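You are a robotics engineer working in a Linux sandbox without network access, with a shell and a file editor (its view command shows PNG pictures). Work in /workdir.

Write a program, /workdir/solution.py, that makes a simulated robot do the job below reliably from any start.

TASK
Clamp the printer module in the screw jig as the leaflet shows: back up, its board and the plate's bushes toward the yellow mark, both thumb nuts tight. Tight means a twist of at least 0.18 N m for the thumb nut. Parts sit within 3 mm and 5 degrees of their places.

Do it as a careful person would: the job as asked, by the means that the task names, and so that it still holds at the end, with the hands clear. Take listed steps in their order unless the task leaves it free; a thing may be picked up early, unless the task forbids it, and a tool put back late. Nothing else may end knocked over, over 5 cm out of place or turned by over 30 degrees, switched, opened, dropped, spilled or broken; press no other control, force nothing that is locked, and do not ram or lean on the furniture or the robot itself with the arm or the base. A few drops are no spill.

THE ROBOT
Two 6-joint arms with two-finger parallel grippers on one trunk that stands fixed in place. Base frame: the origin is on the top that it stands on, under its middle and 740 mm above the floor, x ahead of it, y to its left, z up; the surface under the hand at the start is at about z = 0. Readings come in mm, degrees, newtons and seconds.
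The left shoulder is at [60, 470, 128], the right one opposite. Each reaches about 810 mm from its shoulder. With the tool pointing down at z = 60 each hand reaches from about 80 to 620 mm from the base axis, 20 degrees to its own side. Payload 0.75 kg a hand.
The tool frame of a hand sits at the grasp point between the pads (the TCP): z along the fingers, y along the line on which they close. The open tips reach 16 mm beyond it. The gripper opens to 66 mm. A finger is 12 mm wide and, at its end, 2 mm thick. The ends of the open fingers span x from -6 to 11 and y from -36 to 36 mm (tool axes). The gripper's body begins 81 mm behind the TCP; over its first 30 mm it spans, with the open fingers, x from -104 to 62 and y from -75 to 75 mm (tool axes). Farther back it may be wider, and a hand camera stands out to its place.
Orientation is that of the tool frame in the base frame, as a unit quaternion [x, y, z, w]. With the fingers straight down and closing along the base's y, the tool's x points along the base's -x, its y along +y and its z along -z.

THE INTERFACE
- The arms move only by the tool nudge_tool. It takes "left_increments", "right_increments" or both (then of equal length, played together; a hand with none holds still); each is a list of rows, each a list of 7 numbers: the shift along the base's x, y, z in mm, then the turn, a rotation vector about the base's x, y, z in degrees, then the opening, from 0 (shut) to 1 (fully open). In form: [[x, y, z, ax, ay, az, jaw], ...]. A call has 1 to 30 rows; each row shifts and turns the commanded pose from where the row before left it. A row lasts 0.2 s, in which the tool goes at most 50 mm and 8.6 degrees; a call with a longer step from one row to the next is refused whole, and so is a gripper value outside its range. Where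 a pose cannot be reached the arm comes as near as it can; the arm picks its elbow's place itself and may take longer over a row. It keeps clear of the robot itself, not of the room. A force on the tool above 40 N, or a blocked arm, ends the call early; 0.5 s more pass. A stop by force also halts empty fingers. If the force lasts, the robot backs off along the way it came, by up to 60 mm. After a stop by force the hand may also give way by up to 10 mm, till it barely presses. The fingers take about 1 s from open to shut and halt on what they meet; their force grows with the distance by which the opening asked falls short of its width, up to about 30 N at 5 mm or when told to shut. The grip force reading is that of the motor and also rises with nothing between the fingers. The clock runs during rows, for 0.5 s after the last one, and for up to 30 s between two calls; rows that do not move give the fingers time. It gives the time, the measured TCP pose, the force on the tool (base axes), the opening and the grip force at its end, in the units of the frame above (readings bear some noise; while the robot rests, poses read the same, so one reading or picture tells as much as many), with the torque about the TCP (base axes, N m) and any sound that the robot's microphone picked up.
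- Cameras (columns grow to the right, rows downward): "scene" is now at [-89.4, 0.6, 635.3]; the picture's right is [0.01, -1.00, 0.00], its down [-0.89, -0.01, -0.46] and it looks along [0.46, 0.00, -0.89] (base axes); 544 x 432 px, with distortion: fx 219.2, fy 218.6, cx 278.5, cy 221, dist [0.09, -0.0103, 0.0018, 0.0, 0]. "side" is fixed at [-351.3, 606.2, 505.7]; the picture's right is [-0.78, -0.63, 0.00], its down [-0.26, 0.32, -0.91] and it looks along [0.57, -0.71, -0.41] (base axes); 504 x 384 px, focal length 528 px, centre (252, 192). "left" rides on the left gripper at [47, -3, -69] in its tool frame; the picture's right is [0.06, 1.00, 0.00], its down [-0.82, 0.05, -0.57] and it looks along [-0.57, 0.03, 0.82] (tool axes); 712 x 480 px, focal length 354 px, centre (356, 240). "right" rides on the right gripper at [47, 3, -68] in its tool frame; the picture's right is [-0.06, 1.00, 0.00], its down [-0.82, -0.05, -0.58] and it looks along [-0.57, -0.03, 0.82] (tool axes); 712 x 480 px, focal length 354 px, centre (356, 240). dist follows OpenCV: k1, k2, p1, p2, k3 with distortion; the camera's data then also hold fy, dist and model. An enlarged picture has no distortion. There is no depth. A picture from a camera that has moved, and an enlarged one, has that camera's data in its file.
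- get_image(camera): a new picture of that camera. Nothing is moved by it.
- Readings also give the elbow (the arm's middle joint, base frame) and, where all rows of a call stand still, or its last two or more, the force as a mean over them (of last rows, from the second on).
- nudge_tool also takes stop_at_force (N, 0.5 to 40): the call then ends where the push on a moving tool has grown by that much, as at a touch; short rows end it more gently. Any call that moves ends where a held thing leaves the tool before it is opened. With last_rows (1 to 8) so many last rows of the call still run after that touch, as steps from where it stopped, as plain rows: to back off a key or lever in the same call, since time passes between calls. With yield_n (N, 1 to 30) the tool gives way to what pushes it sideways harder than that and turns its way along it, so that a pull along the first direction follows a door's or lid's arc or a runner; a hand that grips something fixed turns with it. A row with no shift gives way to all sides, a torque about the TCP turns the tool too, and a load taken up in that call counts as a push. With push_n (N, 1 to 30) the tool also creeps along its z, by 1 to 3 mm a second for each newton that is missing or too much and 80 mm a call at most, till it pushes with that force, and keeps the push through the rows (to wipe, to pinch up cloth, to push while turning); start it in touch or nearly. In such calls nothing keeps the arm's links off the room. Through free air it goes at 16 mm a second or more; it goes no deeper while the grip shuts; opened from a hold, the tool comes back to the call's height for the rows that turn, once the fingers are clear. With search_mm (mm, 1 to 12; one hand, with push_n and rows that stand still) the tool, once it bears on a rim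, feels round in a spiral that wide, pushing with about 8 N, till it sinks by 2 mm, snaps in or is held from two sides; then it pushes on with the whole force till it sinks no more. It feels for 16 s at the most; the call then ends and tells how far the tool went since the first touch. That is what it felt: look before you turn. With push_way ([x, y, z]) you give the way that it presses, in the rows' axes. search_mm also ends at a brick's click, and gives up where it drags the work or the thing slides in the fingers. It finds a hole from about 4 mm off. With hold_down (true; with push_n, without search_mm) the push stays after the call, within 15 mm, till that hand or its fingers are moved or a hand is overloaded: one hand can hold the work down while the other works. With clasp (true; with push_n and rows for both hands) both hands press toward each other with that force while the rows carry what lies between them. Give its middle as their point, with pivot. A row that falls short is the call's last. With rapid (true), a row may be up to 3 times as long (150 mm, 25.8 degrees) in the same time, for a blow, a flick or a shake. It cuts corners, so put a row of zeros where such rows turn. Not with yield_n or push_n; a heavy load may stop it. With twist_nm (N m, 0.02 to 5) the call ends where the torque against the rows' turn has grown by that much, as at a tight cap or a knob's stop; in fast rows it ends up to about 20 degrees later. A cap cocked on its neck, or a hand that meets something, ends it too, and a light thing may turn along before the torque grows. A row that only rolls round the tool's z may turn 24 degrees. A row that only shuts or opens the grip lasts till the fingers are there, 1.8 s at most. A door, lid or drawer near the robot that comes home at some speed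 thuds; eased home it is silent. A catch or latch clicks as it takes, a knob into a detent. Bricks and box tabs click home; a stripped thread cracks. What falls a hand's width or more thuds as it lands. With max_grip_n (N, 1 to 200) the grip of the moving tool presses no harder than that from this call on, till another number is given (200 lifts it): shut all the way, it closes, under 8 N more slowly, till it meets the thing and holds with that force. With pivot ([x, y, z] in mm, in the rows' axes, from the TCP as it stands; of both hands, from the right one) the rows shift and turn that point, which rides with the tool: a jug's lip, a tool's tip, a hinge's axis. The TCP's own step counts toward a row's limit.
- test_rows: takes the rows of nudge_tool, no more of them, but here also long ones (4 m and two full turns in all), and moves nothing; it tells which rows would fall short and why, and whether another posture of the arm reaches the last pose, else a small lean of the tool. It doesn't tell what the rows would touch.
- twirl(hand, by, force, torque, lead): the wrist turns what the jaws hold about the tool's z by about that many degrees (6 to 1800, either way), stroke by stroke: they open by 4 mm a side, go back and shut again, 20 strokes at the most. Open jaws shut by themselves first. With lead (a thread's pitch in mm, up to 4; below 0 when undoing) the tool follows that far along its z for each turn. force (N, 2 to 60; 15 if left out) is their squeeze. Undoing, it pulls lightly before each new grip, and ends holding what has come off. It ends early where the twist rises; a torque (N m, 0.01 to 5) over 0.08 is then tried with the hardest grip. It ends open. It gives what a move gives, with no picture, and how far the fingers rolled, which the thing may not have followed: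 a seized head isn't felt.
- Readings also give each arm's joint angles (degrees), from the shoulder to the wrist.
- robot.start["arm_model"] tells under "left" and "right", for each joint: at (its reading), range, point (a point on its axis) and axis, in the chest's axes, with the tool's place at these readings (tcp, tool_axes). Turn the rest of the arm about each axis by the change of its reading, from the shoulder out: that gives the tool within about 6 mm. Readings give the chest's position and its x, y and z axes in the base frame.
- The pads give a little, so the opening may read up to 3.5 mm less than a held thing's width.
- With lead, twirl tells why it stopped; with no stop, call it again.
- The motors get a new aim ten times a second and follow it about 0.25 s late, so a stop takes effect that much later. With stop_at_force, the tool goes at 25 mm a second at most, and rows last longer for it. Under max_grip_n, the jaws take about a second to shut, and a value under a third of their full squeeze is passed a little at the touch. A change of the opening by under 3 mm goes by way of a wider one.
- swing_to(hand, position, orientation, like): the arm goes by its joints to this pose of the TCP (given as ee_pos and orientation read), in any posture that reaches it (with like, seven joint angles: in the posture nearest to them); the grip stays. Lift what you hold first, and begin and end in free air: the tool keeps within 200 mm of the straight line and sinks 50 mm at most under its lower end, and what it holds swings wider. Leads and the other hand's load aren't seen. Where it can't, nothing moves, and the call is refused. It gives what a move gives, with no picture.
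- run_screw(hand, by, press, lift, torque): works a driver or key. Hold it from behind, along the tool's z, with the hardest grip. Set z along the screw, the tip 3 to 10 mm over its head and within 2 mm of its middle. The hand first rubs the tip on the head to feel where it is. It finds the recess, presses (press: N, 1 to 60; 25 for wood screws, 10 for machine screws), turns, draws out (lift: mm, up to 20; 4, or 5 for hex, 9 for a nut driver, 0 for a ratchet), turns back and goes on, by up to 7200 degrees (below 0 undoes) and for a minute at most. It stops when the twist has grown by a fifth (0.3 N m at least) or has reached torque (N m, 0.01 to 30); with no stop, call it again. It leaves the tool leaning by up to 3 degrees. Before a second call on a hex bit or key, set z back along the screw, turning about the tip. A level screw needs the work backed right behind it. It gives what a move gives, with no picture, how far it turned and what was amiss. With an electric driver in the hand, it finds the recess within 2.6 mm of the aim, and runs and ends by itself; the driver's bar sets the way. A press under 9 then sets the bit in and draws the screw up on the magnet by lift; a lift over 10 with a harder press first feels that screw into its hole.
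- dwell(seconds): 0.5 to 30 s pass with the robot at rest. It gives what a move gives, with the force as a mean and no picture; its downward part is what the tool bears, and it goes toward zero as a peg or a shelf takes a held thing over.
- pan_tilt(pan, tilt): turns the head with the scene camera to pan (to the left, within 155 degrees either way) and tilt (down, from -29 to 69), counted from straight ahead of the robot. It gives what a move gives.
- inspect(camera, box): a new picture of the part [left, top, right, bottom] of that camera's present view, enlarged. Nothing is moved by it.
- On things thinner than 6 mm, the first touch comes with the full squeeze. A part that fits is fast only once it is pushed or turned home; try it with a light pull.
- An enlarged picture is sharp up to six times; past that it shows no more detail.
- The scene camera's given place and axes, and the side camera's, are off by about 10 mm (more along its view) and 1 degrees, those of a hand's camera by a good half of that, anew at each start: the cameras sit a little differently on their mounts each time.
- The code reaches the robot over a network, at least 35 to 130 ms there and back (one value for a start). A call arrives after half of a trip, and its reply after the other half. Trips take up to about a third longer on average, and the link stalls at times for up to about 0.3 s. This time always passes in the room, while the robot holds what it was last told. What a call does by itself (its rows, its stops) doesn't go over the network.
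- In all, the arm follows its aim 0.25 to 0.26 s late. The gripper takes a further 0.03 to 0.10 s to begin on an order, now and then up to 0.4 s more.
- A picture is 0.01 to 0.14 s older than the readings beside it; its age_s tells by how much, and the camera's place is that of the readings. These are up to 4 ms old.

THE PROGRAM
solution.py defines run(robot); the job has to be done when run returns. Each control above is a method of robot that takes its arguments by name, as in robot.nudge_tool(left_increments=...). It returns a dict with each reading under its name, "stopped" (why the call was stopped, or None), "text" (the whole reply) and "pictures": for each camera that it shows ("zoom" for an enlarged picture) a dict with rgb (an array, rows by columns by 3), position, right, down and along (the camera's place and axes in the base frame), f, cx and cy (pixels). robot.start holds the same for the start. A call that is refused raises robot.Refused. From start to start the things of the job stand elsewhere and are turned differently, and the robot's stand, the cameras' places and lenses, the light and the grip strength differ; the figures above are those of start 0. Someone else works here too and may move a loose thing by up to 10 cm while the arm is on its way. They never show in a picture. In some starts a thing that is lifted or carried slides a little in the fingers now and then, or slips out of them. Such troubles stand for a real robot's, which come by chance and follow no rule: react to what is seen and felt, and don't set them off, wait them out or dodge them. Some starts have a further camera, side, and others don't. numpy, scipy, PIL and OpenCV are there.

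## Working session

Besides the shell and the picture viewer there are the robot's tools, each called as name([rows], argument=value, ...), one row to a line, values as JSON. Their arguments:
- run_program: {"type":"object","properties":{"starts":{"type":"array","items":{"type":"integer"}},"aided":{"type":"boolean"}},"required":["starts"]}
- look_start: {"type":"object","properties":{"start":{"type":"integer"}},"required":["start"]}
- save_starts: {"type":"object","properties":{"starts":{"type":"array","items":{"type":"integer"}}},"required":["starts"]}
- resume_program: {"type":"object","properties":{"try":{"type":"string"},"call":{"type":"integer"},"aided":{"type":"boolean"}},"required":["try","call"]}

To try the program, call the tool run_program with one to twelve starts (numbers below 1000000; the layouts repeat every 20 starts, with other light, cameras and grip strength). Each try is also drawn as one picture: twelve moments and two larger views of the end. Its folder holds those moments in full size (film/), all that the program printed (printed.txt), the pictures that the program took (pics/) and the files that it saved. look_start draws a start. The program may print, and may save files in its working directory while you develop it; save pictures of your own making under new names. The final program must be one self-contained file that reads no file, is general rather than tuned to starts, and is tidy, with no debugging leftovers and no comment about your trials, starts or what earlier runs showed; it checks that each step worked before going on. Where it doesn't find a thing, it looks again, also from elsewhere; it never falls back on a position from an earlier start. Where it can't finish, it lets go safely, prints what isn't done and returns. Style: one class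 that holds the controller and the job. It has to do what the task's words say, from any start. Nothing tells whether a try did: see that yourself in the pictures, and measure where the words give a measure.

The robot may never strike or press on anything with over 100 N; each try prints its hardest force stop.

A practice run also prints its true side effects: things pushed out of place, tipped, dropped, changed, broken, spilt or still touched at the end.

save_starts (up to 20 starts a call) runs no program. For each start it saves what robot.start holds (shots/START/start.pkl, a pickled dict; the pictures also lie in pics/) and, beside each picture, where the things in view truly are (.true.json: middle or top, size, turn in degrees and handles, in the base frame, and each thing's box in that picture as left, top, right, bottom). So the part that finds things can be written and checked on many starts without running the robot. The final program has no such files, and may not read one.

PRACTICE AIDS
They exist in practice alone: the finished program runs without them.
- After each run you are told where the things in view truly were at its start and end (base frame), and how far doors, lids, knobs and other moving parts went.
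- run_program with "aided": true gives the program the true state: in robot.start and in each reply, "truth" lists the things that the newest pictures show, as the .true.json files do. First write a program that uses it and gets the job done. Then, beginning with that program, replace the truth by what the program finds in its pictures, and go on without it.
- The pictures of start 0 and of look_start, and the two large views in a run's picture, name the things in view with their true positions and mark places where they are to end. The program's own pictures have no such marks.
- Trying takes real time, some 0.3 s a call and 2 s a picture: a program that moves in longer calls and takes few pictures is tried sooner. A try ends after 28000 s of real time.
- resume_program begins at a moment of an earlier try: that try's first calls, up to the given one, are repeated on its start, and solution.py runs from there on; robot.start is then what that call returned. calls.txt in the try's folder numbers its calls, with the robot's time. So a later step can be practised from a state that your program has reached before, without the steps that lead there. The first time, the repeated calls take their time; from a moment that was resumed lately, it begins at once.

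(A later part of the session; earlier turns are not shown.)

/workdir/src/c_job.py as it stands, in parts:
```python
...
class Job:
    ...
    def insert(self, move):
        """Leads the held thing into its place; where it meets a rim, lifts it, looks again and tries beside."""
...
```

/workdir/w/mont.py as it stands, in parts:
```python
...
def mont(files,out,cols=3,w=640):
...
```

run_program(starts=[3108,3109,3110,3111,3112,3114,3115,3116,3118,3120,3121,3122])

```text
start 3108: the program ran to its end; ended at 569 s after 351 calls; force stops 0; side effects: none; picture: runs/039_start3108/film.png
truly, at the start (base frame, mm): module nest middle [130.0, -9.0, 11.0], turned 98.0 degrees; bare printer module middle [408.0, 163.0, 16.0], turned 89.0 degrees; guide plate middle [281.0, -322.0, 11.0], turned -164.0 degrees; thumb nut middle [431.0, -148.0, 8.0], turned -57.0 degrees; thumb nut middle [220.0, -102.0, 8.0], turned -79.0 degrees; screw jig leaflet middle [624.0, -40.0, 133.0], turned -90.0 degrees; solder reel middle [515.0, -460.0, 15.0], turned 130.0 degrees
truly, at the end (base frame, mm): module nest middle [315.0, -40.0, 23.0], turned 90.0 degrees; bare printer module middle [318.0, -41.0, 33.0], turned 90.0 degrees; guide plate middle [323.0, -39.0, 60.0], turned -90.0 degrees; thumb nut middle [315.0, 18.0, 63.0], turned 56.0 degrees; thumb nut middle [315.0, -98.0, 63.0], turned 23.0 degrees; top case middle [315.0, 450.0, 16.0], turned -88.0 degrees; solder reel middle [515.0, -460.0, 15.0], turned 130.0 degrees; display middle [365.0, 575.0, 5.0], turned -93.0 degrees; keypad middle [270.0, 575.0, 7.0], turned -85.0 degrees; printer cover middle [465.0, 560.0, 18.0], turned -86.0 degrees; pink display cloth middle [594.0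, 388.0, 20.0]; solder reel middle [545.0, -550.0, 15.0], turned 90.0 degrees; solder reel middle [625.0, -490.0, 15.0], turned 170.0 degrees; bottom case middle [345.0, 710.0, 25.0], turned -90.0 degrees
The module is clamped and both nuts are tight.
troubles []

start 3109: the program ran to its end; ended at 565 s after 346 calls; force stops 0; side effects: none; picture: runs/039_start3109/film.png
truly, at the start (base frame, mm): module nest middle [444.0, 35.0, 11.0], turned -79.0 degrees; bare printer module middle [347.0, 223.0, 16.0], turned 87.0 degrees; guide plate middle [282.0, -340.0, 11.0], turned 82.0 degrees; thumb nut middle [357.0, 134.0, 8.0], turned -85.0 degrees; thumb nut middle [180.0, -36.0, 8.0], turned 87.0 degrees; screw jig leaflet middle [630.0, 28.0, 133.0], turned -91.0 degrees; solder reel middle [515.0, -410.0, 15.0], turned 130.0 degrees; top case middle [315.0, 500.0, 16.0], turned -88.0 degrees
truly, at the end (base frame, mm): module nest middle [315.0, 10.0, 23.0], turned -90.0 degrees; bare printer module middle [318.0, 10.0, 33.0], turned 90.0 degrees; guide plate middle [323.0, 10.0, 60.0], turned -90.0 degrees; thumb nut middle [315.0, 68.0, 63.0], turned -2.0 degrees; thumb nut middle [315.0, -48.0, 63.0], turned 120.0 degrees; top case middle [315.0, 500.0, 16.0], turned -88.0 degrees; solder reel middle [515.0, -410.0, 15.0], turned 130.0 degrees; solder reel middle [545.0, -500.0, 15.0], turned 90.0 degrees; pink display cloth middle [594.0, 438.0, 20.0]; display middle [365.0, 625.0, 5.0], turned -93.0 degrees; printer cover middle [465.0, 610.0, 18.0], turned -86.0 degrees; keypad middle [270.0, 625.0, 7.0], turned -85.0 degrees; solder reel middle [625.0, -440.0, 15.0], turned 170.0 degrees; bottom case middle [345.0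, 760.0, 25.0], turned -90.0 degrees
The module is clamped and both nuts are tight.
troubles []

start 3110: the program ran to its end; ended at 576 s after 371 calls; force stops 0; side effects: none; picture: runs/039_start3110/film.png
truly, at the start (base frame, mm): module nest middle [285.0, 190.0, 11.0], turned 151.0 degrees; bare printer module middle [435.0, 196.0, 16.0], turned 82.0 degrees; guide plate middle [428.0, -65.0, 11.0], turned -118.0 degrees; thumb nut middle [227.0, 53.0, 8.0], turned -31.0 degrees; thumb nut middle [405.0, -228.0, 8.0], turned -42.0 degrees; screw jig leaflet middle [624.0, 10.0, 133.0], turned -90.0 degrees; solder reel middle [515.0, -410.0, 15.0], turned 130.0 degrees; top case middle [315.0, 500.0, 16.0], turned -88.0 degrees
truly, at the end (base frame, mm): module nest middle [315.0, 10.0, 23.0], turned -90.0 degrees; bare printer module middle [319.0, 10.0, 33.0], turned 90.0 degrees; guide plate middle [323.0, 10.0, 60.0], turned -90.0 degrees; thumb nut middle [315.0, 68.0, 63.0], turned -13.0 degrees; thumb nut middle [315.0, -48.0, 63.0], turned 30.0 degrees; top case middle [315.0, 500.0, 16.0], turned -88.0 degrees; solder reel middle [515.0, -410.0, 15.0], turned 130.0 degrees; solder reel middle [545.0, -500.0, 15.0], turned 90.0 degrees; pink display cloth middle [594.0, 438.0, 20.0]; display middle [365.0, 625.0, 5.0], turned -93.0 degrees; printer cover middle [465.0, 610.0, 18.0], turned -86.0 degrees; keypad middle [270.0, 625.0, 7.0], turned -85.0 degrees; solder reel middle [625.0, -440.0, 15.0], turned 170.0 degrees
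The module is clamped and both nuts are tight.
troubles ['the right arm was stopped']

start 3111: the program ran to its end; ended at 1603 s after 464 calls; force stops 0; side effects: none; picture: runs/039_start3111/film.png
truly, at the start (base frame, mm): module nest middle [242.0, 222.0, 11.0], turned 143.0 degrees; bare printer module middle [426.0, 168.0, 16.0], turned 102.0 degrees; guide plate middle [362.0, -218.0, 11.0], turned 93.0 degrees; thumb nut middle [228.0, 101.0, 8.0], turned -91.0 degrees; thumb nut middle [274.0, -137.0, 8.0], turned -117.0 degrees; screw jig leaflet middle [602.0, -70.0, 133.0], turned -95.0 degrees; solder reel middle [515.0, -410.0, 15.0], turned 130.0 degrees; top case middle [315.0, 500.0, 16.0], turned -88.0 degrees
truly, at the end (base frame, mm): module nest middle [315.0, 10.0, 23.0], turned -90.0 degrees; bare printer module middle [438.0, 33.0, 16.0], turned 114.0 degrees; guide plate middle [362.0, -218.0, 11.0], turned 93.0 degrees; thumb nut middle [228.0, 101.0, 8.0], turned -91.0 degrees; thumb nut middle [274.0, -137.0, 8.0], turned -117.0 degrees; top case middle [315.0, 500.0, 16.0], turned -88.0 degrees; solder reel middle [515.0, -410.0, 15.0], turned 130.0 degrees; solder reel middle [545.0, -500.0, 15.0], turned 90.0 degrees; display middle [365.0, 625.0, 5.0], turned -93.0 degrees; keypad middle [270.0, 625.0, 7.0], turned -85.0 degrees; printer cover middle [465.0, 610.0, 18.0], turned -86.0 degrees; pink display cloth middle [594.0, 438.0, 20.0]; solder reel middle [625.0, -440.0, 15.0], turned 170.0 degrees; screw jig leaflet middle [602.0, -70.0, 133.0], turned -95.0 degrees
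Not done: the module is not in the jig; the plate is not in the jig; the nut 1 is not in the jig; the nut 2 is not in the jig
troubles ['the module is not where it was', 'the right arm was stopped', 'the left arm was stopped', 'the module is not to be seen', 'the module is not to be seen', 'the module is not to be seen', 'the module is not to be seen', 'the module is not to be seen', 'the module is not to be seen', 'the module is not to be seen', 'the module is not to be seen', 'the module is not to be seen']

start 3112: the program ran to its end; ended at 978 s after 479 calls; force stops 0; side effects: none; picture: runs/039_start3112/film.png
truly, at the start (base frame, mm): module nest middle [299.0, 249.0, 11.0], turned -26.0 degrees; bare printer module middle [380.0, 103.0, 16.0], turned 89.0 degrees; guide plate middle [361.0, -196.0, 11.0], turned 18.0 degrees; thumb nut middle [156.0, 116.0, 8.0], turned -154.0 degrees; thumb nut middle [383.0, -30.0, 8.0], turned -121.0 degrees; screw jig leaflet middle [578.0, -65.0, 133.0], turned -89.0 degrees; top case middle [265.0, 450.0, 16.0], turned -88.0 degrees; solder reel middle [465.0, -460.0, 15.0], turned 130.0 degrees; pink display cloth middle [544.0, 388.0, 20.0]
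truly, at the end (base frame, mm): module nest middle [265.0, -40.0, 23.0], turned 90.0 degrees; bare printer module middle [267.0, -39.0, 33.0], turned 90.0 degrees; guide plate middle [272.0, -40.0, 60.0], turned -90.0 degrees; thumb nut middle [156.0, 116.0, 8.0], turned -154.0 degrees; thumb nut middle [268.0, -68.0, 69.0], turned 4.0 degrees; top case middle [265.0, 450.0, 16.0], turned -88.0 degrees; solder reel middle [465.0, -460.0, 15.0], turned 130.0 degrees; pink display cloth middle [544.0, 388.0, 20.0]; printer cover middle [415.0, 560.0, 18.0], turned -86.0 degrees; display middle [315.0, 575.0, 5.0], turned -93.0 degrees; keypad middle [220.0, 575.0, 7.0], turned -85.0 degrees; solder reel middle [495.0, -550.0, 15.0], turned 90.0 degrees; solder reel middle [575.0, -490.0, 15.0], turned 170.0 degrees; bottom case middle [295.0, 710.0, 25.0], turned -90.0 degrees; screw jig leaflet middle [578.0, -65.0, 133.0], turned -89.0 degrees; terminal leaflet middle [589.0, 710.0, 133.0], turned -90.0 degrees
Not done: the nut 1 is not in the jig; the nut 2 is not in the jig
troubles ['the fingers do not get round the nut 2', 'the right arm was stopped', 'the nut 2 is not to be seen', 'the nut 2 is not to be seen', 'the nut 2 is not to be seen', 'the nut 2 is not to be seen', 'the nut 2 is not to be seen', 'the nut 2 is not to be seen', 'the nut 2 is not to be seen', 'the nut 2 is not to be seen', 'the nut 2 is not to be seen', 'the nut 2 is not to be seen']

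start 3114: the program ran to its end; ended at 670 s after 417 calls; force stops 0; side effects: none; picture: runs/039_start3114/film.png
truly, at the start (base frame, mm): module nest middle [257.0, 182.0, 11.0], turned -76.0 degrees; bare printer module middle [413.0, 117.0, 16.0], turned 69.0 degrees; guide plate middle [168.0, -314.0, 11.0], turned 13.0 degrees; thumb nut middle [395.0, -295.0, 8.0], turned -55.0 degrees; thumb nut middle [341.0, -226.0, 8.0], turned 165.0 degrees; printer cover middle [465.0, 510.0, 18.0], turned -86.0 degrees; display middle [365.0, 525.0, 5.0], turned -93.0 degrees; top case middle [315.0, 400.0, 16.0], turned -88.0 degrees; solder reel middle [515.0, -510.0, 15.0], turned 130.0 degrees; keypad middle [270.0, 525.0, 7.0], turned -85.0 degrees; bottom case middle [345.0, 660.0, 25.0], turned -90.0 degrees; solder reel middle [545.0, -600.0, 15.0], turned 90.0 degrees; pink display cloth middle [594.0, 338.0, 20.0]; solder reel middle [625.0, -540.0, 15.0], turned 170.0 degrees; terminal leaflet middle [639.0, 660.0, 133.0], turned -90.0 degrees; screw jig leaflet middle [615.0, -57.0, 133.0], turned -89.0 degrees
truly, at the end (base frame, mm): module nest middle [315.0, -90.0, 23.0], turned 90.0 degrees; bare printer module middle [319.0, -91.0, 33.0], turned 91.0 degrees; guide plate middle [323.0, -89.0, 60.0], turned -90.0 degrees; thumb nut middle [315.0, -148.0, 63.0], turned 52.0 degrees; thumb nut middle [315.0, -32.0, 63.0], turned -120.0 degrees; top case middle [315.0, 400.0, 16.0], turned -88.0 degrees; display middle [365.0, 525.0, 5.0], turned -93.0 degrees; keypad middle [270.0, 525.0, 7.0], turned -85.0 degrees; printer cover middle [465.0, 510.0, 18.0], turned -86.0 degrees; solder reel middle [515.0,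 -510.0, 15.0], turned 130.0 degrees; pink display cloth middle [594.0, 338.0, 20.0]; bottom case middle [345.0, 660.0, 25.0], turned -90.0 degrees; solder reel middle [545.0, -600.0, 15.0], turned 90.0 degrees; solder reel middle [625.0, -540.0, 15.0], turned 170.0 degrees; screw jig leaflet middle [615.0, -57.0, 133.0], turned -89.0 degrees; terminal leaflet middle [639.0, 660.0, 133.0], turned -90.0 degrees
The module is clamped and both nuts are tight.
troubles ['the plate is not where it was', 'the right arm was stopped', 'the plate is not where it was']

start 3115: the program ran to its end; ended at 585 s after 360 calls; force stops 0; side effects: none; picture: runs/039_start3115/film.png
truly, at the start (base frame, mm): module nest middle [229.0, 240.0, 11.0], turned -172.0 degrees; bare printer module middle [397.0, 185.0, 16.0], turned 106.0 degrees; guide plate middle [302.0, -345.0, 11.0], turned -136.0 degrees; thumb nut middle [415.0, -158.0, 8.0], turned 30.0 degrees; thumb nut middle [425.0, -67.0, 8.0], turned 89.0 degrees; screw jig leaflet middle [616.0, -8.0, 133.0], turned -87.0 degrees; top case middle [315.0, 450.0, 16.0], turned -88.0 degrees; solder reel middle [515.0, -460.0, 15.0], turned 130.0 degrees; pink display cloth middle [594.0, 388.0, 20.0]
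truly, at the end (base frame, mm): module nest middle [315.0, -40.0, 23.0], turned -90.0 degrees; bare printer module middle [317.0, -40.0, 33.0], turned 90.0 degrees; guide plate middle [323.0, -39.0, 60.0], turned -90.0 degrees; thumb nut middle [315.0, 18.0, 63.0], turned 126.0 degrees; thumb nut middle [315.0, -98.0, 63.0], turned 150.0 degrees; top case middle [315.0, 450.0, 16.0], turned -88.0 degrees; solder reel middle [515.0, -460.0, 15.0], turned 130.0 degrees; display middle [365.0, 575.0, 5.0], turned -93.0 degrees; keypad middle [270.0, 575.0, 7.0], turned -85.0 degrees; printer cover middle [465.0, 560.0, 18.0], turned -86.0 degrees; pink display cloth middle [594.0, 388.0, 20.0]; solder reel middle [545.0, -550.0, 15.0], turned 90.0 degrees; solder reel middle [625.0, -490.0, 15.0], turned 170.0 degrees; bottom case middle [345.0, 710.0, 25.0], turned -90.0 degrees
The module is clamped and both nuts are tight.
troubles []

start 3116: the program ran to its end; ended at 592 s after 360 calls; force stops 0; side effects: none; picture: runs/039_start3116/film.png
truly, at the start (base frame, mm): module nest middle [118.0, -133.0, 11.0], turned 117.0 degrees; bare printer module middle [239.0, 122.0, 16.0], turned 61.0 degrees; guide plate middle [303.0, -226.0, 11.0], turned 58.0 degrees; thumb nut middle [342.0, -393.0, 8.0], turned 119.0 degrees; thumb nut middle [414.0, -127.0, 8.0], turned 144.0 degrees; top case middle [265.0, 450.0, 16.0], turned -88.0 degrees; display middle [315.0, 575.0, 5.0], turned -93.0 degrees; printer cover middle [415.0, 560.0, 18.0], turned -86.0 degrees; keypad middle [220.0, 575.0, 7.0], turned -85.0 degrees; bottom case middle [295.0, 710.0, 25.0], turned -90.0 degrees; solder reel middle [465.0, -460.0, 15.0], turned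 130.0 degrees; pink display cloth middle [544.0, 388.0, 20.0]; terminal leaflet middle [589.0, 710.0, 133.0], turned -90.0 degrees; solder reel middle [495.0, -550.0, 15.0], turned 90.0 degrees
truly, at the end (base frame, mm): module nest middle [265.0, -40.0, 23.0], turned 90.0 degrees; bare printer module middle [268.0, -40.0, 33.0], turned 90.0 degrees; guide plate middle [272.0, -40.0, 60.0], turned -90.0 degrees; thumb nut middle [265.0, -98.0, 63.0], turned -130.0 degrees; thumb nut middle [265.0, 18.0, 63.0], turned -128.0 degrees; top case middle [265.0, 450.0, 16.0], turned -88.0 degrees; solder reel middle [465.0, -460.0, 15.0], turned 130.0 degrees; pink display cloth middle [544.0, 388.0, 20.0]; printer cover middle [415.0, 560.0, 18.0], turned -86.0 degrees; display middle [315.0, 575.0, 5.0], turned -93.0 degrees; solder reel middle [495.0, -550.0, 15.0], turned 90.0 degrees; keypad middle [220.0, 575.0, 7.0], turned -85.0 degrees; solder reel middle [575.0, -490.0, 15.0], turned 170.0 degrees; bottom case middle [295.0, 710.0, 25.0], turned -90.0 degrees; terminal leaflet middle [589.0, 710.0, 133.0], turned -90.0 degrees; screw jig leaflet middle [578.0, -33.0, 133.0], turned -89.0 degrees
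The module is clamped and both nuts are tight.
troubles ['the nest is not where it was']

start 3118: the program ran to its end; ended at 616 s after 392 calls; force stops 0; side effects: none; picture: runs/039_start3118/film.png
truly, at the start (base frame, mm): module nest middle [268.0, 347.0, 11.0], turned 128.0 degrees; bare printer module middle [298.0, 170.0, 16.0], turned 69.0 degrees; guide plate middle [445.0, -73.0, 11.0], turned -112.0 degrees; thumb nut middle [455.0, 86.0, 8.0], turned -137.0 degrees; thumb nut middle [397.0, 87.0, 8.0], turned 99.0 degrees; screw jig leaflet middle [624.0, 10.0, 133.0], turned -90.0 degrees; top case middle [315.0, 500.0, 16.0], turned -88.0 degrees
truly, at the end (base frame, mm): module nest middle [315.0, 10.0, 23.0], turned 90.0 degrees; bare printer module middle [317.0, 10.0, 33.0], turned 90.0 degrees; guide plate middle [323.0, 11.0, 60.0], turned -90.0 degrees; thumb nut middle [315.0, 68.0, 63.0], turned -51.0 degrees; thumb nut middle [315.0, -48.0, 63.0], turned 58.0 degrees; top case middle [315.0, 500.0, 16.0], turned -88.0 degrees; solder reel middle [515.0, -410.0, 15.0], turned 130.0 degrees; solder reel middle [545.0, -500.0, 15.0], turned 90.0 degrees; pink display cloth middle [594.0, 438.0, 20.0]; display middle [365.0, 625.0, 5.0], turned -93.0 degrees; printer cover middle [465.0, 610.0, 18.0], turned -86.0 degrees; keypad middle [270.0, 625.0, 7.0], turned -85.0 degrees; solder reel middle [625.0, -440.0, 15.0], turned 170.0 degrees; bottom case middle [345.0, 760.0, 25.0], turned -90.0 degrees
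The module is clamped and both nuts are tight.
troubles []

start 3120: the program ran to its end; ended at 547 s after 351 calls; force stops 0; side effects: none; picture: runs/039_start3120/film.png
truly, at the start (base frame, mm): module nest middle [175.0, 164.0, 11.0], turned -137.0 degrees; bare printer module middle [300.0, 241.0, 16.0], turned 87.0 degrees; guide plate middle [329.0, -197.0, 11.0], turned -39.0 degrees; thumb nut middle [115.0, -110.0, 8.0], turned 167.0 degrees; thumb nut middle [367.0, -41.0, 8.0], turned 12.0 degrees; screw jig leaflet middle [531.0, 17.0, 133.0], turned -91.0 degrees; top case middle [265.0, 500.0, 16.0], turned -88.0 degrees; solder reel middle [465.0, -410.0, 15.0], turned 130.0 degrees; pink display cloth middle [544.0, 438.0, 20.0]
truly, at the end (base frame, mm): module nest middle [265.0, 10.0, 23.0], turned -90.0 degrees; bare printer module middle [268.0, 12.0, 33.0], turned 90.0 degrees; guide plate middle [273.0, 11.0, 60.0], turned -90.0 degrees; thumb nut middle [265.0, 68.0, 63.0], turned -86.0 degrees; thumb nut middle [265.0, -48.0, 63.0], turned 92.0 degrees; solder reel middle [465.0, -410.0, 15.0], turned 130.0 degrees; top case middle [265.0, 500.0, 16.0], turned -88.0 degrees; pink display cloth middle [544.0, 438.0, 20.0]; solder reel middle [495.0, -500.0, 15.0], turned 90.0 degrees; solder reel middle [575.0, -440.0, 15.0], turned 170.0 degrees; printer cover middle [415.0, 610.0, 18.0], turned -86.0 degrees; display middle [315.0, 625.0, 5.0], turned -93.0 degrees; keypad middle [220.0, 625.0, 7.0], turned -85.0 degrees; screw jig leaflet middle [531.0, 17.0, 133.0], turned -91.0 degrees
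The module is clamped and both nuts are tight.
troubles ['the nest is not where it was']

start 3121: the program ran to its end; ended at 543 s after 344 calls; force stops 0; side effects: none; picture: runs/039_start3121/film.png
truly, at the start (base frame, mm): module nest middle [388.0, 226.0, 11.0], turned 57.0 degrees; bare printer module middle [431.0, 55.0, 16.0], turned 58.0 degrees; guide plate middle [379.0, -269.0, 11.0], turned -32.0 degrees; thumb nut middle [201.0, -122.0, 8.0], turned -144.0 degrees; thumb nut middle [405.0, -81.0, 8.0], turned -44.0 degrees; screw jig leaflet middle [607.0, -62.0, 133.0], turned -92.0 degrees; solder reel middle [515.0, -510.0, 15.0], turned 130.0 degrees; top case middle [315.0, 400.0, 16.0], turned -88.0 degrees
truly, at the end (base frame, mm): module nest middle [315.0, -90.0, 23.0], turned -90.0 degrees; bare printer module middle [318.0, -90.0, 33.0], turned 90.0 degrees; guide plate middle [322.0, -90.0, 60.0], turned -90.0 degrees; thumb nut middle [315.0, -32.0, 63.0], turned -64.0 degrees; thumb nut middle [315.0, -148.0, 63.0], turned 82.0 degrees; top case middle [315.0, 400.0, 16.0], turned -88.0 degrees; display middle [365.0, 525.0, 5.0], turned -93.0 degrees; keypad middle [270.0, 525.0, 7.0], turned -85.0 degrees; printer cover middle [465.0, 510.0, 18.0], turned -86.0 degrees; solder reel middle [515.0, -510.0, 15.0], turned 130.0 degrees; pink display cloth middle [594.0, 338.0, 20.0]; bottom case middle [345.0, 660.0, 25.0], turned -90.0 degrees; solder reel middle [545.0, -600.0, 15.0], turned 90.0 degrees; solder reel middle [625.0, -540.0, 15.0], turned 170.0 degrees; screw jig leaflet middle [607.0, -62.0, 133.0], turned -92.0 degrees; terminal leaflet middle [639.0, 660.0, 133.0], turned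 -90.0 degrees
The module is clamped and both nuts are tight.
troubles []

start 3122: the program ran to its end; ended at 727 s after 457 calls; force stops 0; side effects: none; picture: runs/039_start3122/film.png
truly, at the start (base frame, mm): module nest middle [55.0, 202.0, 11.0], turned 148.0 degrees; bare printer module middle [323.0, 233.0, 16.0], turned 100.0 degrees; guide plate middle [327.0, -245.0, 11.0], turned 131.0 degrees; thumb nut middle [193.0, -153.0, 8.0], turned 117.0 degrees; thumb nut middle [321.0, -146.0, 8.0], turned -91.0 degrees; screw jig leaflet middle [580.0, -19.0, 133.0], turned -91.0 degrees; pink display cloth middle [544.0, 438.0, 20.0]; top case middle [265.0, 500.0, 16.0], turned -88.0 degrees
truly, at the end (base frame, mm): module nest middle [265.0, 10.0, 23.0], turned -90.0 degrees; bare printer module middle [267.0, 11.0, 33.0], turned 91.0 degrees; guide plate middle [272.0, 10.0, 60.0], turned -90.0 degrees; thumb nut middle [265.0, 68.0, 63.0], turned -173.0 degrees; thumb nut middle [265.0, -48.0, 63.0], turned -11.0 degrees; solder reel middle [465.0, -410.0, 15.0], turned 130.0 degrees; top case middle [265.0, 500.0, 16.0], turned -88.0 degrees; solder reel middle [495.0, -500.0, 15.0], turned 90.0 degrees; pink display cloth middle [544.0, 438.0, 20.0]; solder reel middle [575.0, -440.0, 15.0], turned 170.0 degrees; printer cover middle [415.0, 610.0, 18.0], turned -86.0 degrees; display middle [315.0, 625.0, 5.0], turned -93.0 degrees; keypad middle [220.0, 625.0, 7.0], turned -85.0 degrees
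The module is clamped and both nuts are tight.
troubles ['the nest is not in the hand as it should be', 'the left arm was stopped', 'the nest is not where it was', 'the right arm was stopped']
```

```bash
cd /workdir; for r in 3111 3112; do grep -E "STOPPED|TROUBLE|PLAN|FIND (module|nut)|placed (nest|module|plate)|blocked" runs/039_start$r/notes.txt | cut -c1-200 | sed 's/true \[\]//' | head -24; echo; done; cat w/mont.py
```

```text
[9|9] FIND module True [424.59 163.67   0.  ] tilt 0 4 [(0.92, 9), (0.91, 9), (0.21, 9)] 3.2s 
[11|9] FIND nut 1 True [ 274.2  -139.96   -0.01] tilt 0 6 [(0.93, 11), (0.75, 11), (0.56, 11)] 3.6s 
[13|9] FIND nut 2 True [229.69  98.54  -0.  ] tilt 0 12 [(0.96, 12), (0.93, 13), (0.91, 12)] 8.9s 
[21|26] PLAN nest [244.35 219.68  -0.01] left cost 2.51 grasp [-43.7   21.25  25.56] [-0.   -0.99  0.1 ] to jig [ 0.  0. 12.] 1.7s
[63|88] placed nest True [-0.18 -0.13  0.66 -0.51  0.13 -0.03]
[63|88] PLAN module [425.57 164.43   0.  ] left cost 0.01 grasp [ 3.4  2.3 25. ] [-1.  0. -0.] to jig [ 0.   0.  16.5] 0.1s
[68|97] TROUBLE the module is not where it was
[76|107] FIND module True [468.44 209.98   0.  ] tilt 0 4 [(0.92, 76), (0.91, 76), (0.3, 76)] 3.2s 
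[78|107] FIND nut 1 True [ 273.98 -139.02   -0.  ] tilt 0 6 [(0.97, 78), (0.78, 78), (0.54, 78)] 3.4s 
[80|107] FIND nut 2 True [230.23  99.69  -0.  ] tilt 0 12 [(0.95, 79), (0.93, 80), (0.91, 79)] 5.5s 
[80|107] PLAN module [468.56 209.76   0.  ] left cost 1.01 grasp [ 3.4  2.3 25. ] [-1.  0. -0.] to jig [ 0.   0.  16.5] 0.4s
[124|172] placed module False [-2.37  0.96  0.71  0.22  0.06  0.1 ]
[124|172] PLAN module [316.1   11.26  17.21] right cost 0.47 grasp [-3.4  2.3 25. ] [ 1. -0. -0.] to jig [ 0.   0.  16.5] 0.3s
[134|188] placed module False [-2.25  0.92  0.72  0.07 -0.07  0.22]
[150|211] STOPPED stopped in row 6 (right hand): the held thing left the tool; the commanded pose is now the measured one
[150|211] TROUBLE the right arm was stopped
[161|220] FIND module True [318.91   2.25  24.66] tilt 14 52 [(0.91, 161), (0.89, 161), (0.88, 161)] 116.1s 
[163|220] FIND nut 1 True [ 275.98 -137.35   -0.  ] tilt 0 6 [(0.97, 163), (0.8, 163), (0.54, 163)] 2.8s 
[165|220] FIND nut 2 True [231.44 101.17  -0.  ] tilt 0 12 [(0.95, 164), (0.93, 165), (0.91, 164)] 5.2s 
[165|220] PLAN module [318.98   2.25  24.76] left cost 1.72 grasp [ 0.57  2.3  25.35] [-0.98  0.   -0.17] to jig [ 0.   0.  16.5] 0.3s
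[172|268] placed module False [  7.19   0.92   9.39  -2.42 -13.97 -19.72]
[183|285] STOPPED stopped in row 7 (left hand): the held thing left the tool; the commanded pose is now the measured one
[183|285] TROUBLE the left arm was stopped
[194|294] FIND module False [0. 0. 0.] tilt 0 66 [(0.49, 190), (0.48, 190), (0.43, 190)] 115.3s 

[9|9] FIND module True [379.65 109.64  -0.  ] tilt 0 4 [(0.97, 9), (0.96, 9), (0.94, 9)] 4.2s 
[11|9] FIND nut 1 True [159.44 119.82  -0.  ] tilt 0 6 [(0.92, 11), (0.76, 11), (0.47, 11)] 3.8s 
[13|9] FIND nut 2 True [388.48 -22.81  -0.  ] tilt 0 12 [(0.93, 13), (0.93, 12), (0.79, 12)] 7.3s 
[21|28] PLAN nest [301.31 254.8   -0.01] left cost 2.54 grasp [ 43.7  -21.25  25.56] [-0.    0.99  0.1 ] to jig [ 0.  0. 12.] 1.2s
[65|95] placed nest True [-0.13 -0.69 -0.15  0.22  0.41 -0.13]
[65|95] PLAN module [379.94 108.07  -0.  ] left cost 0.73 grasp [ 3.4  2.3 25. ] [-1.  0. -0.] to jig [ 0.   0.  16.5] 0.5s
[110|160] placed module True [-0.74 -0.64  0.45  0.03 -0.09  0.08]
[110|160] PLAN plate [ 371.31 -197.89   -0.  ] right cost 0.12 grasp [ 0.   3.4 26. ] [-0. -1. -0.] to jig [ 0.   0.  49.5] 0.4s
[153|228] placed plate True [ 0.14 -0.54 -0.44  0.16  0.08 -0.08]
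[153|228] PLAN nut 2 [382.62 -28.15  -0.01] right cost 1.02 grasp [ 0.  0. 20.] [-0.5  -0.87 -0.  ] to jig [58.   0.  55.5] 5.5s
[164|246] TROUBLE the fingers do not get round the nut 2
[173|258] FIND nut 1 True [154.68 116.55  -0.  ] tilt 0 6 [(0.92, 173), (0.71, 173), (0.47, 173)] 4.4s 
[175|258] FIND nut 2 True [382.17 -28.56  -0.  ] tilt 0 12 [(1.0, 174), (0.93, 175), (0.72, 174)] 10.4s 
[175|258] PLAN nut 2 [382.17 -28.56  -0.  ] right cost 1.04 grasp [ 0.  0. 20.] [-0.87 -0.5  -0.  ] to jig [58.   0.  55.5] 4.5s
[197|300] STOPPED stopped in row 24 (right hand): the held thing left the tool; the commanded pose is now the measured one
[197|300] TROUBLE the right arm was stopped
[205|313] FIND nut 1 True [154.64 116.56  -0.  ] tilt 0 6 [(0.92, 205), (0.71, 205), (0.46, 205)] 3.0s 
[210|313] FIND nut 2 False [0. 0. 0.] tilt 0 80 [(0.96, 206), (0.95, 206), (0.93, 206)] 25.4s 
[217|331] FIND nut 2 False [0. 0. 0.] tilt 0 80 [(1.0, 213), (0.96, 213), (0.93, 213)] 28.4s 
[224|349] FIND nut 2 False [0. 0. 0.] tilt 0 80 [(0.93, 220), (0.89, 220), (0.88, 220)] 38.2s 
[231|369] FIND nut 2 False [0. 0. 0.] tilt 0 80 [(0.96, 227), (0.96, 227), (0.89, 227)] 31.2s 
[231|369] TROUBLE the nut 2 is not to be seen
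[236|389] FIND nut 1 True [154.71 116.63  -0.  ] tilt 0 6 [(0.94, 236), (0.78, 236), (0.46, 236)] 3.7s 
[240|389] FIND nut 2 False [0. 0. 0.] tilt 0 80 [(1.0, 237), (0.95, 237), (0.9, 237)] 22.0s 

import sys,cv2,numpy as np,glob
def mont(files,out,cols=3,w=640):
    ims=[]
    for f in files:
        im=cv2.imread(f) if isinstance(f,str) else f
        im=cv2.resize(im,(w,int(im.shape[0]*w/im.shape[1])),interpolation=cv2.INTER_AREA if w<im.shape[1] else cv2.INTER_CUBIC)
        if isinstance(f,str): cv2.putText(im,f.split('/')[-1][:-4],(4,16),0,0.55,(255,0,255),2)
        ims.append(im)
    h=max(i.shape[0] for i in ims)
    ims=[np.pad(i,((0,h-i.shape[0]),(0,0),(0,0))) for i in ims]
    while len(ims)%cols: ims.append(np.zeros_like(ims[0]))
    cv2.imwrite(out,np.vstack([np.hstack(ims[r:r+cols]) for r in range(0,len(ims),cols)]))
if __name__=='__main__':
    run=glob.glob('runs/%s*'%sys.argv[1])[0]; cols=int(sys.argv[2]); w=int(sys.argv[3])
    fs=[]
    for a in sys.argv[4:]:
        g=sorted(glob.glob(f'{run}/pics/{int(a):03d}_*.png')) if a.isdigit() else sorted(glob.glob(f'{run}/{a}'))
        fs+=g
    mont(fs,'w/m.png',cols,w)
```

```bash
cd /workdir; python3 - <<'EOF'
import sys; sys.path.insert(0,'w')
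from mont import mont
a='runs/039_start3111/v%03d.jpg'; b='runs/039_start3112/v%03d.jpg'
import os
fs=[a%190,a%161,a%172]+[b%n for n in (206,207,208,209,210,217) if os.path.exists(b%n)]
mont(fs,'w/m.png',3,480)
EOF
```

```text
(no output)
```

View /workdir/w/m.png

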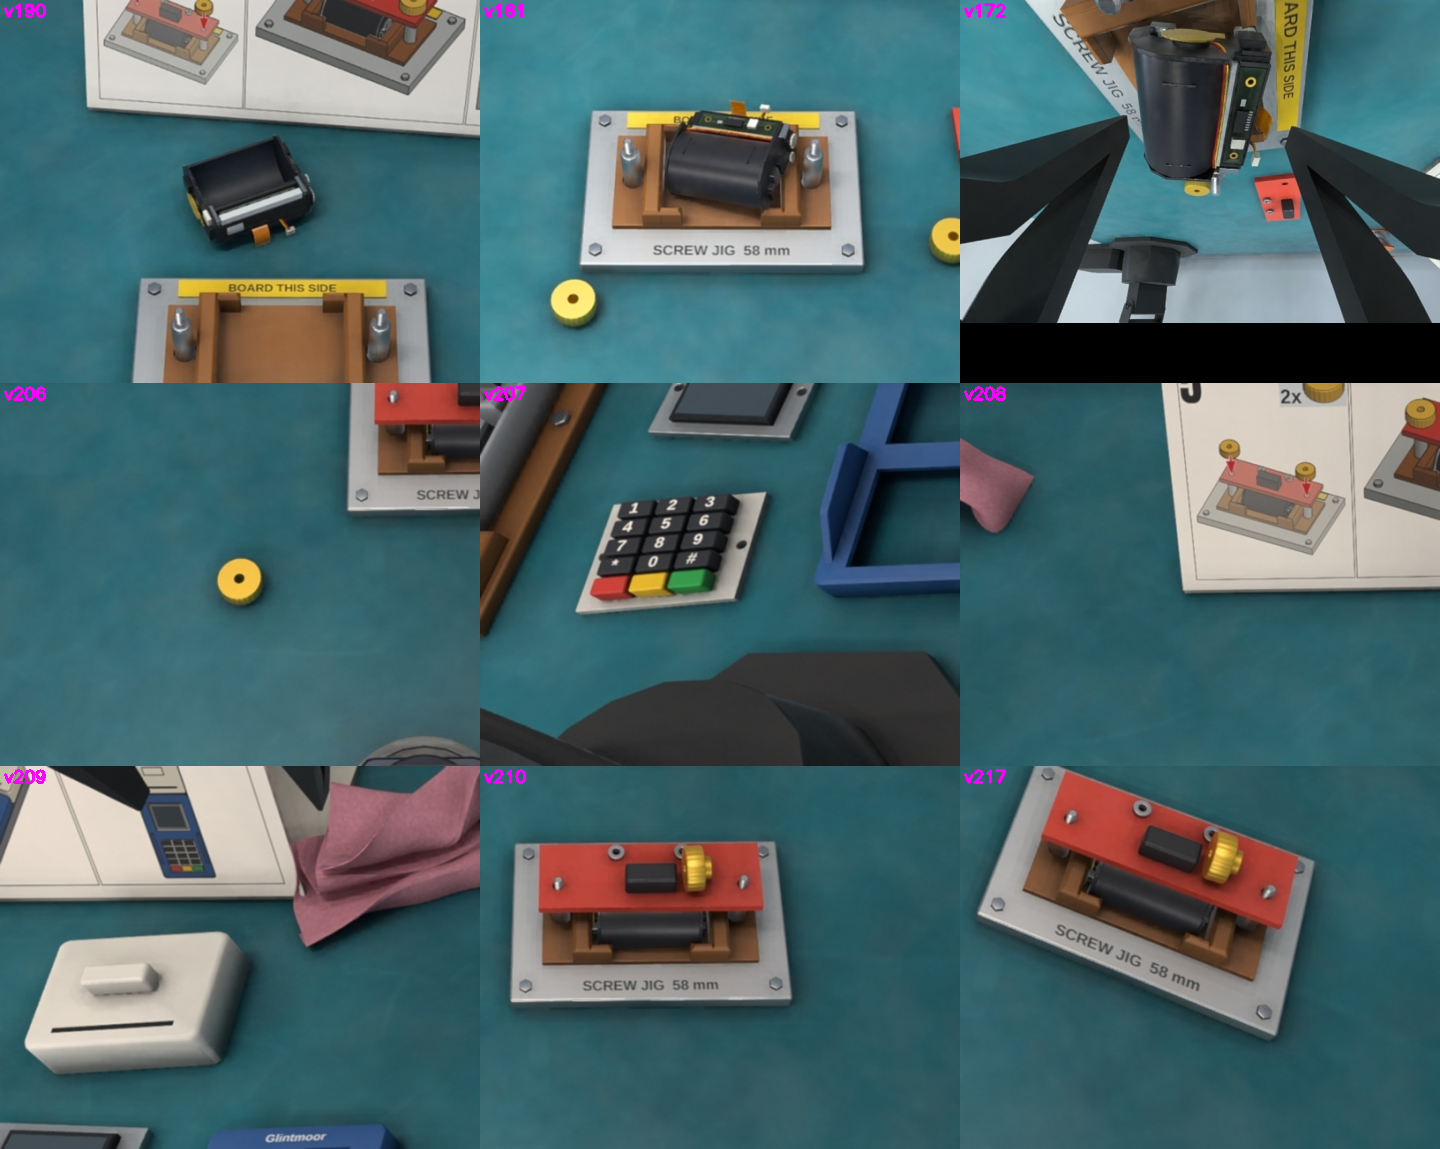

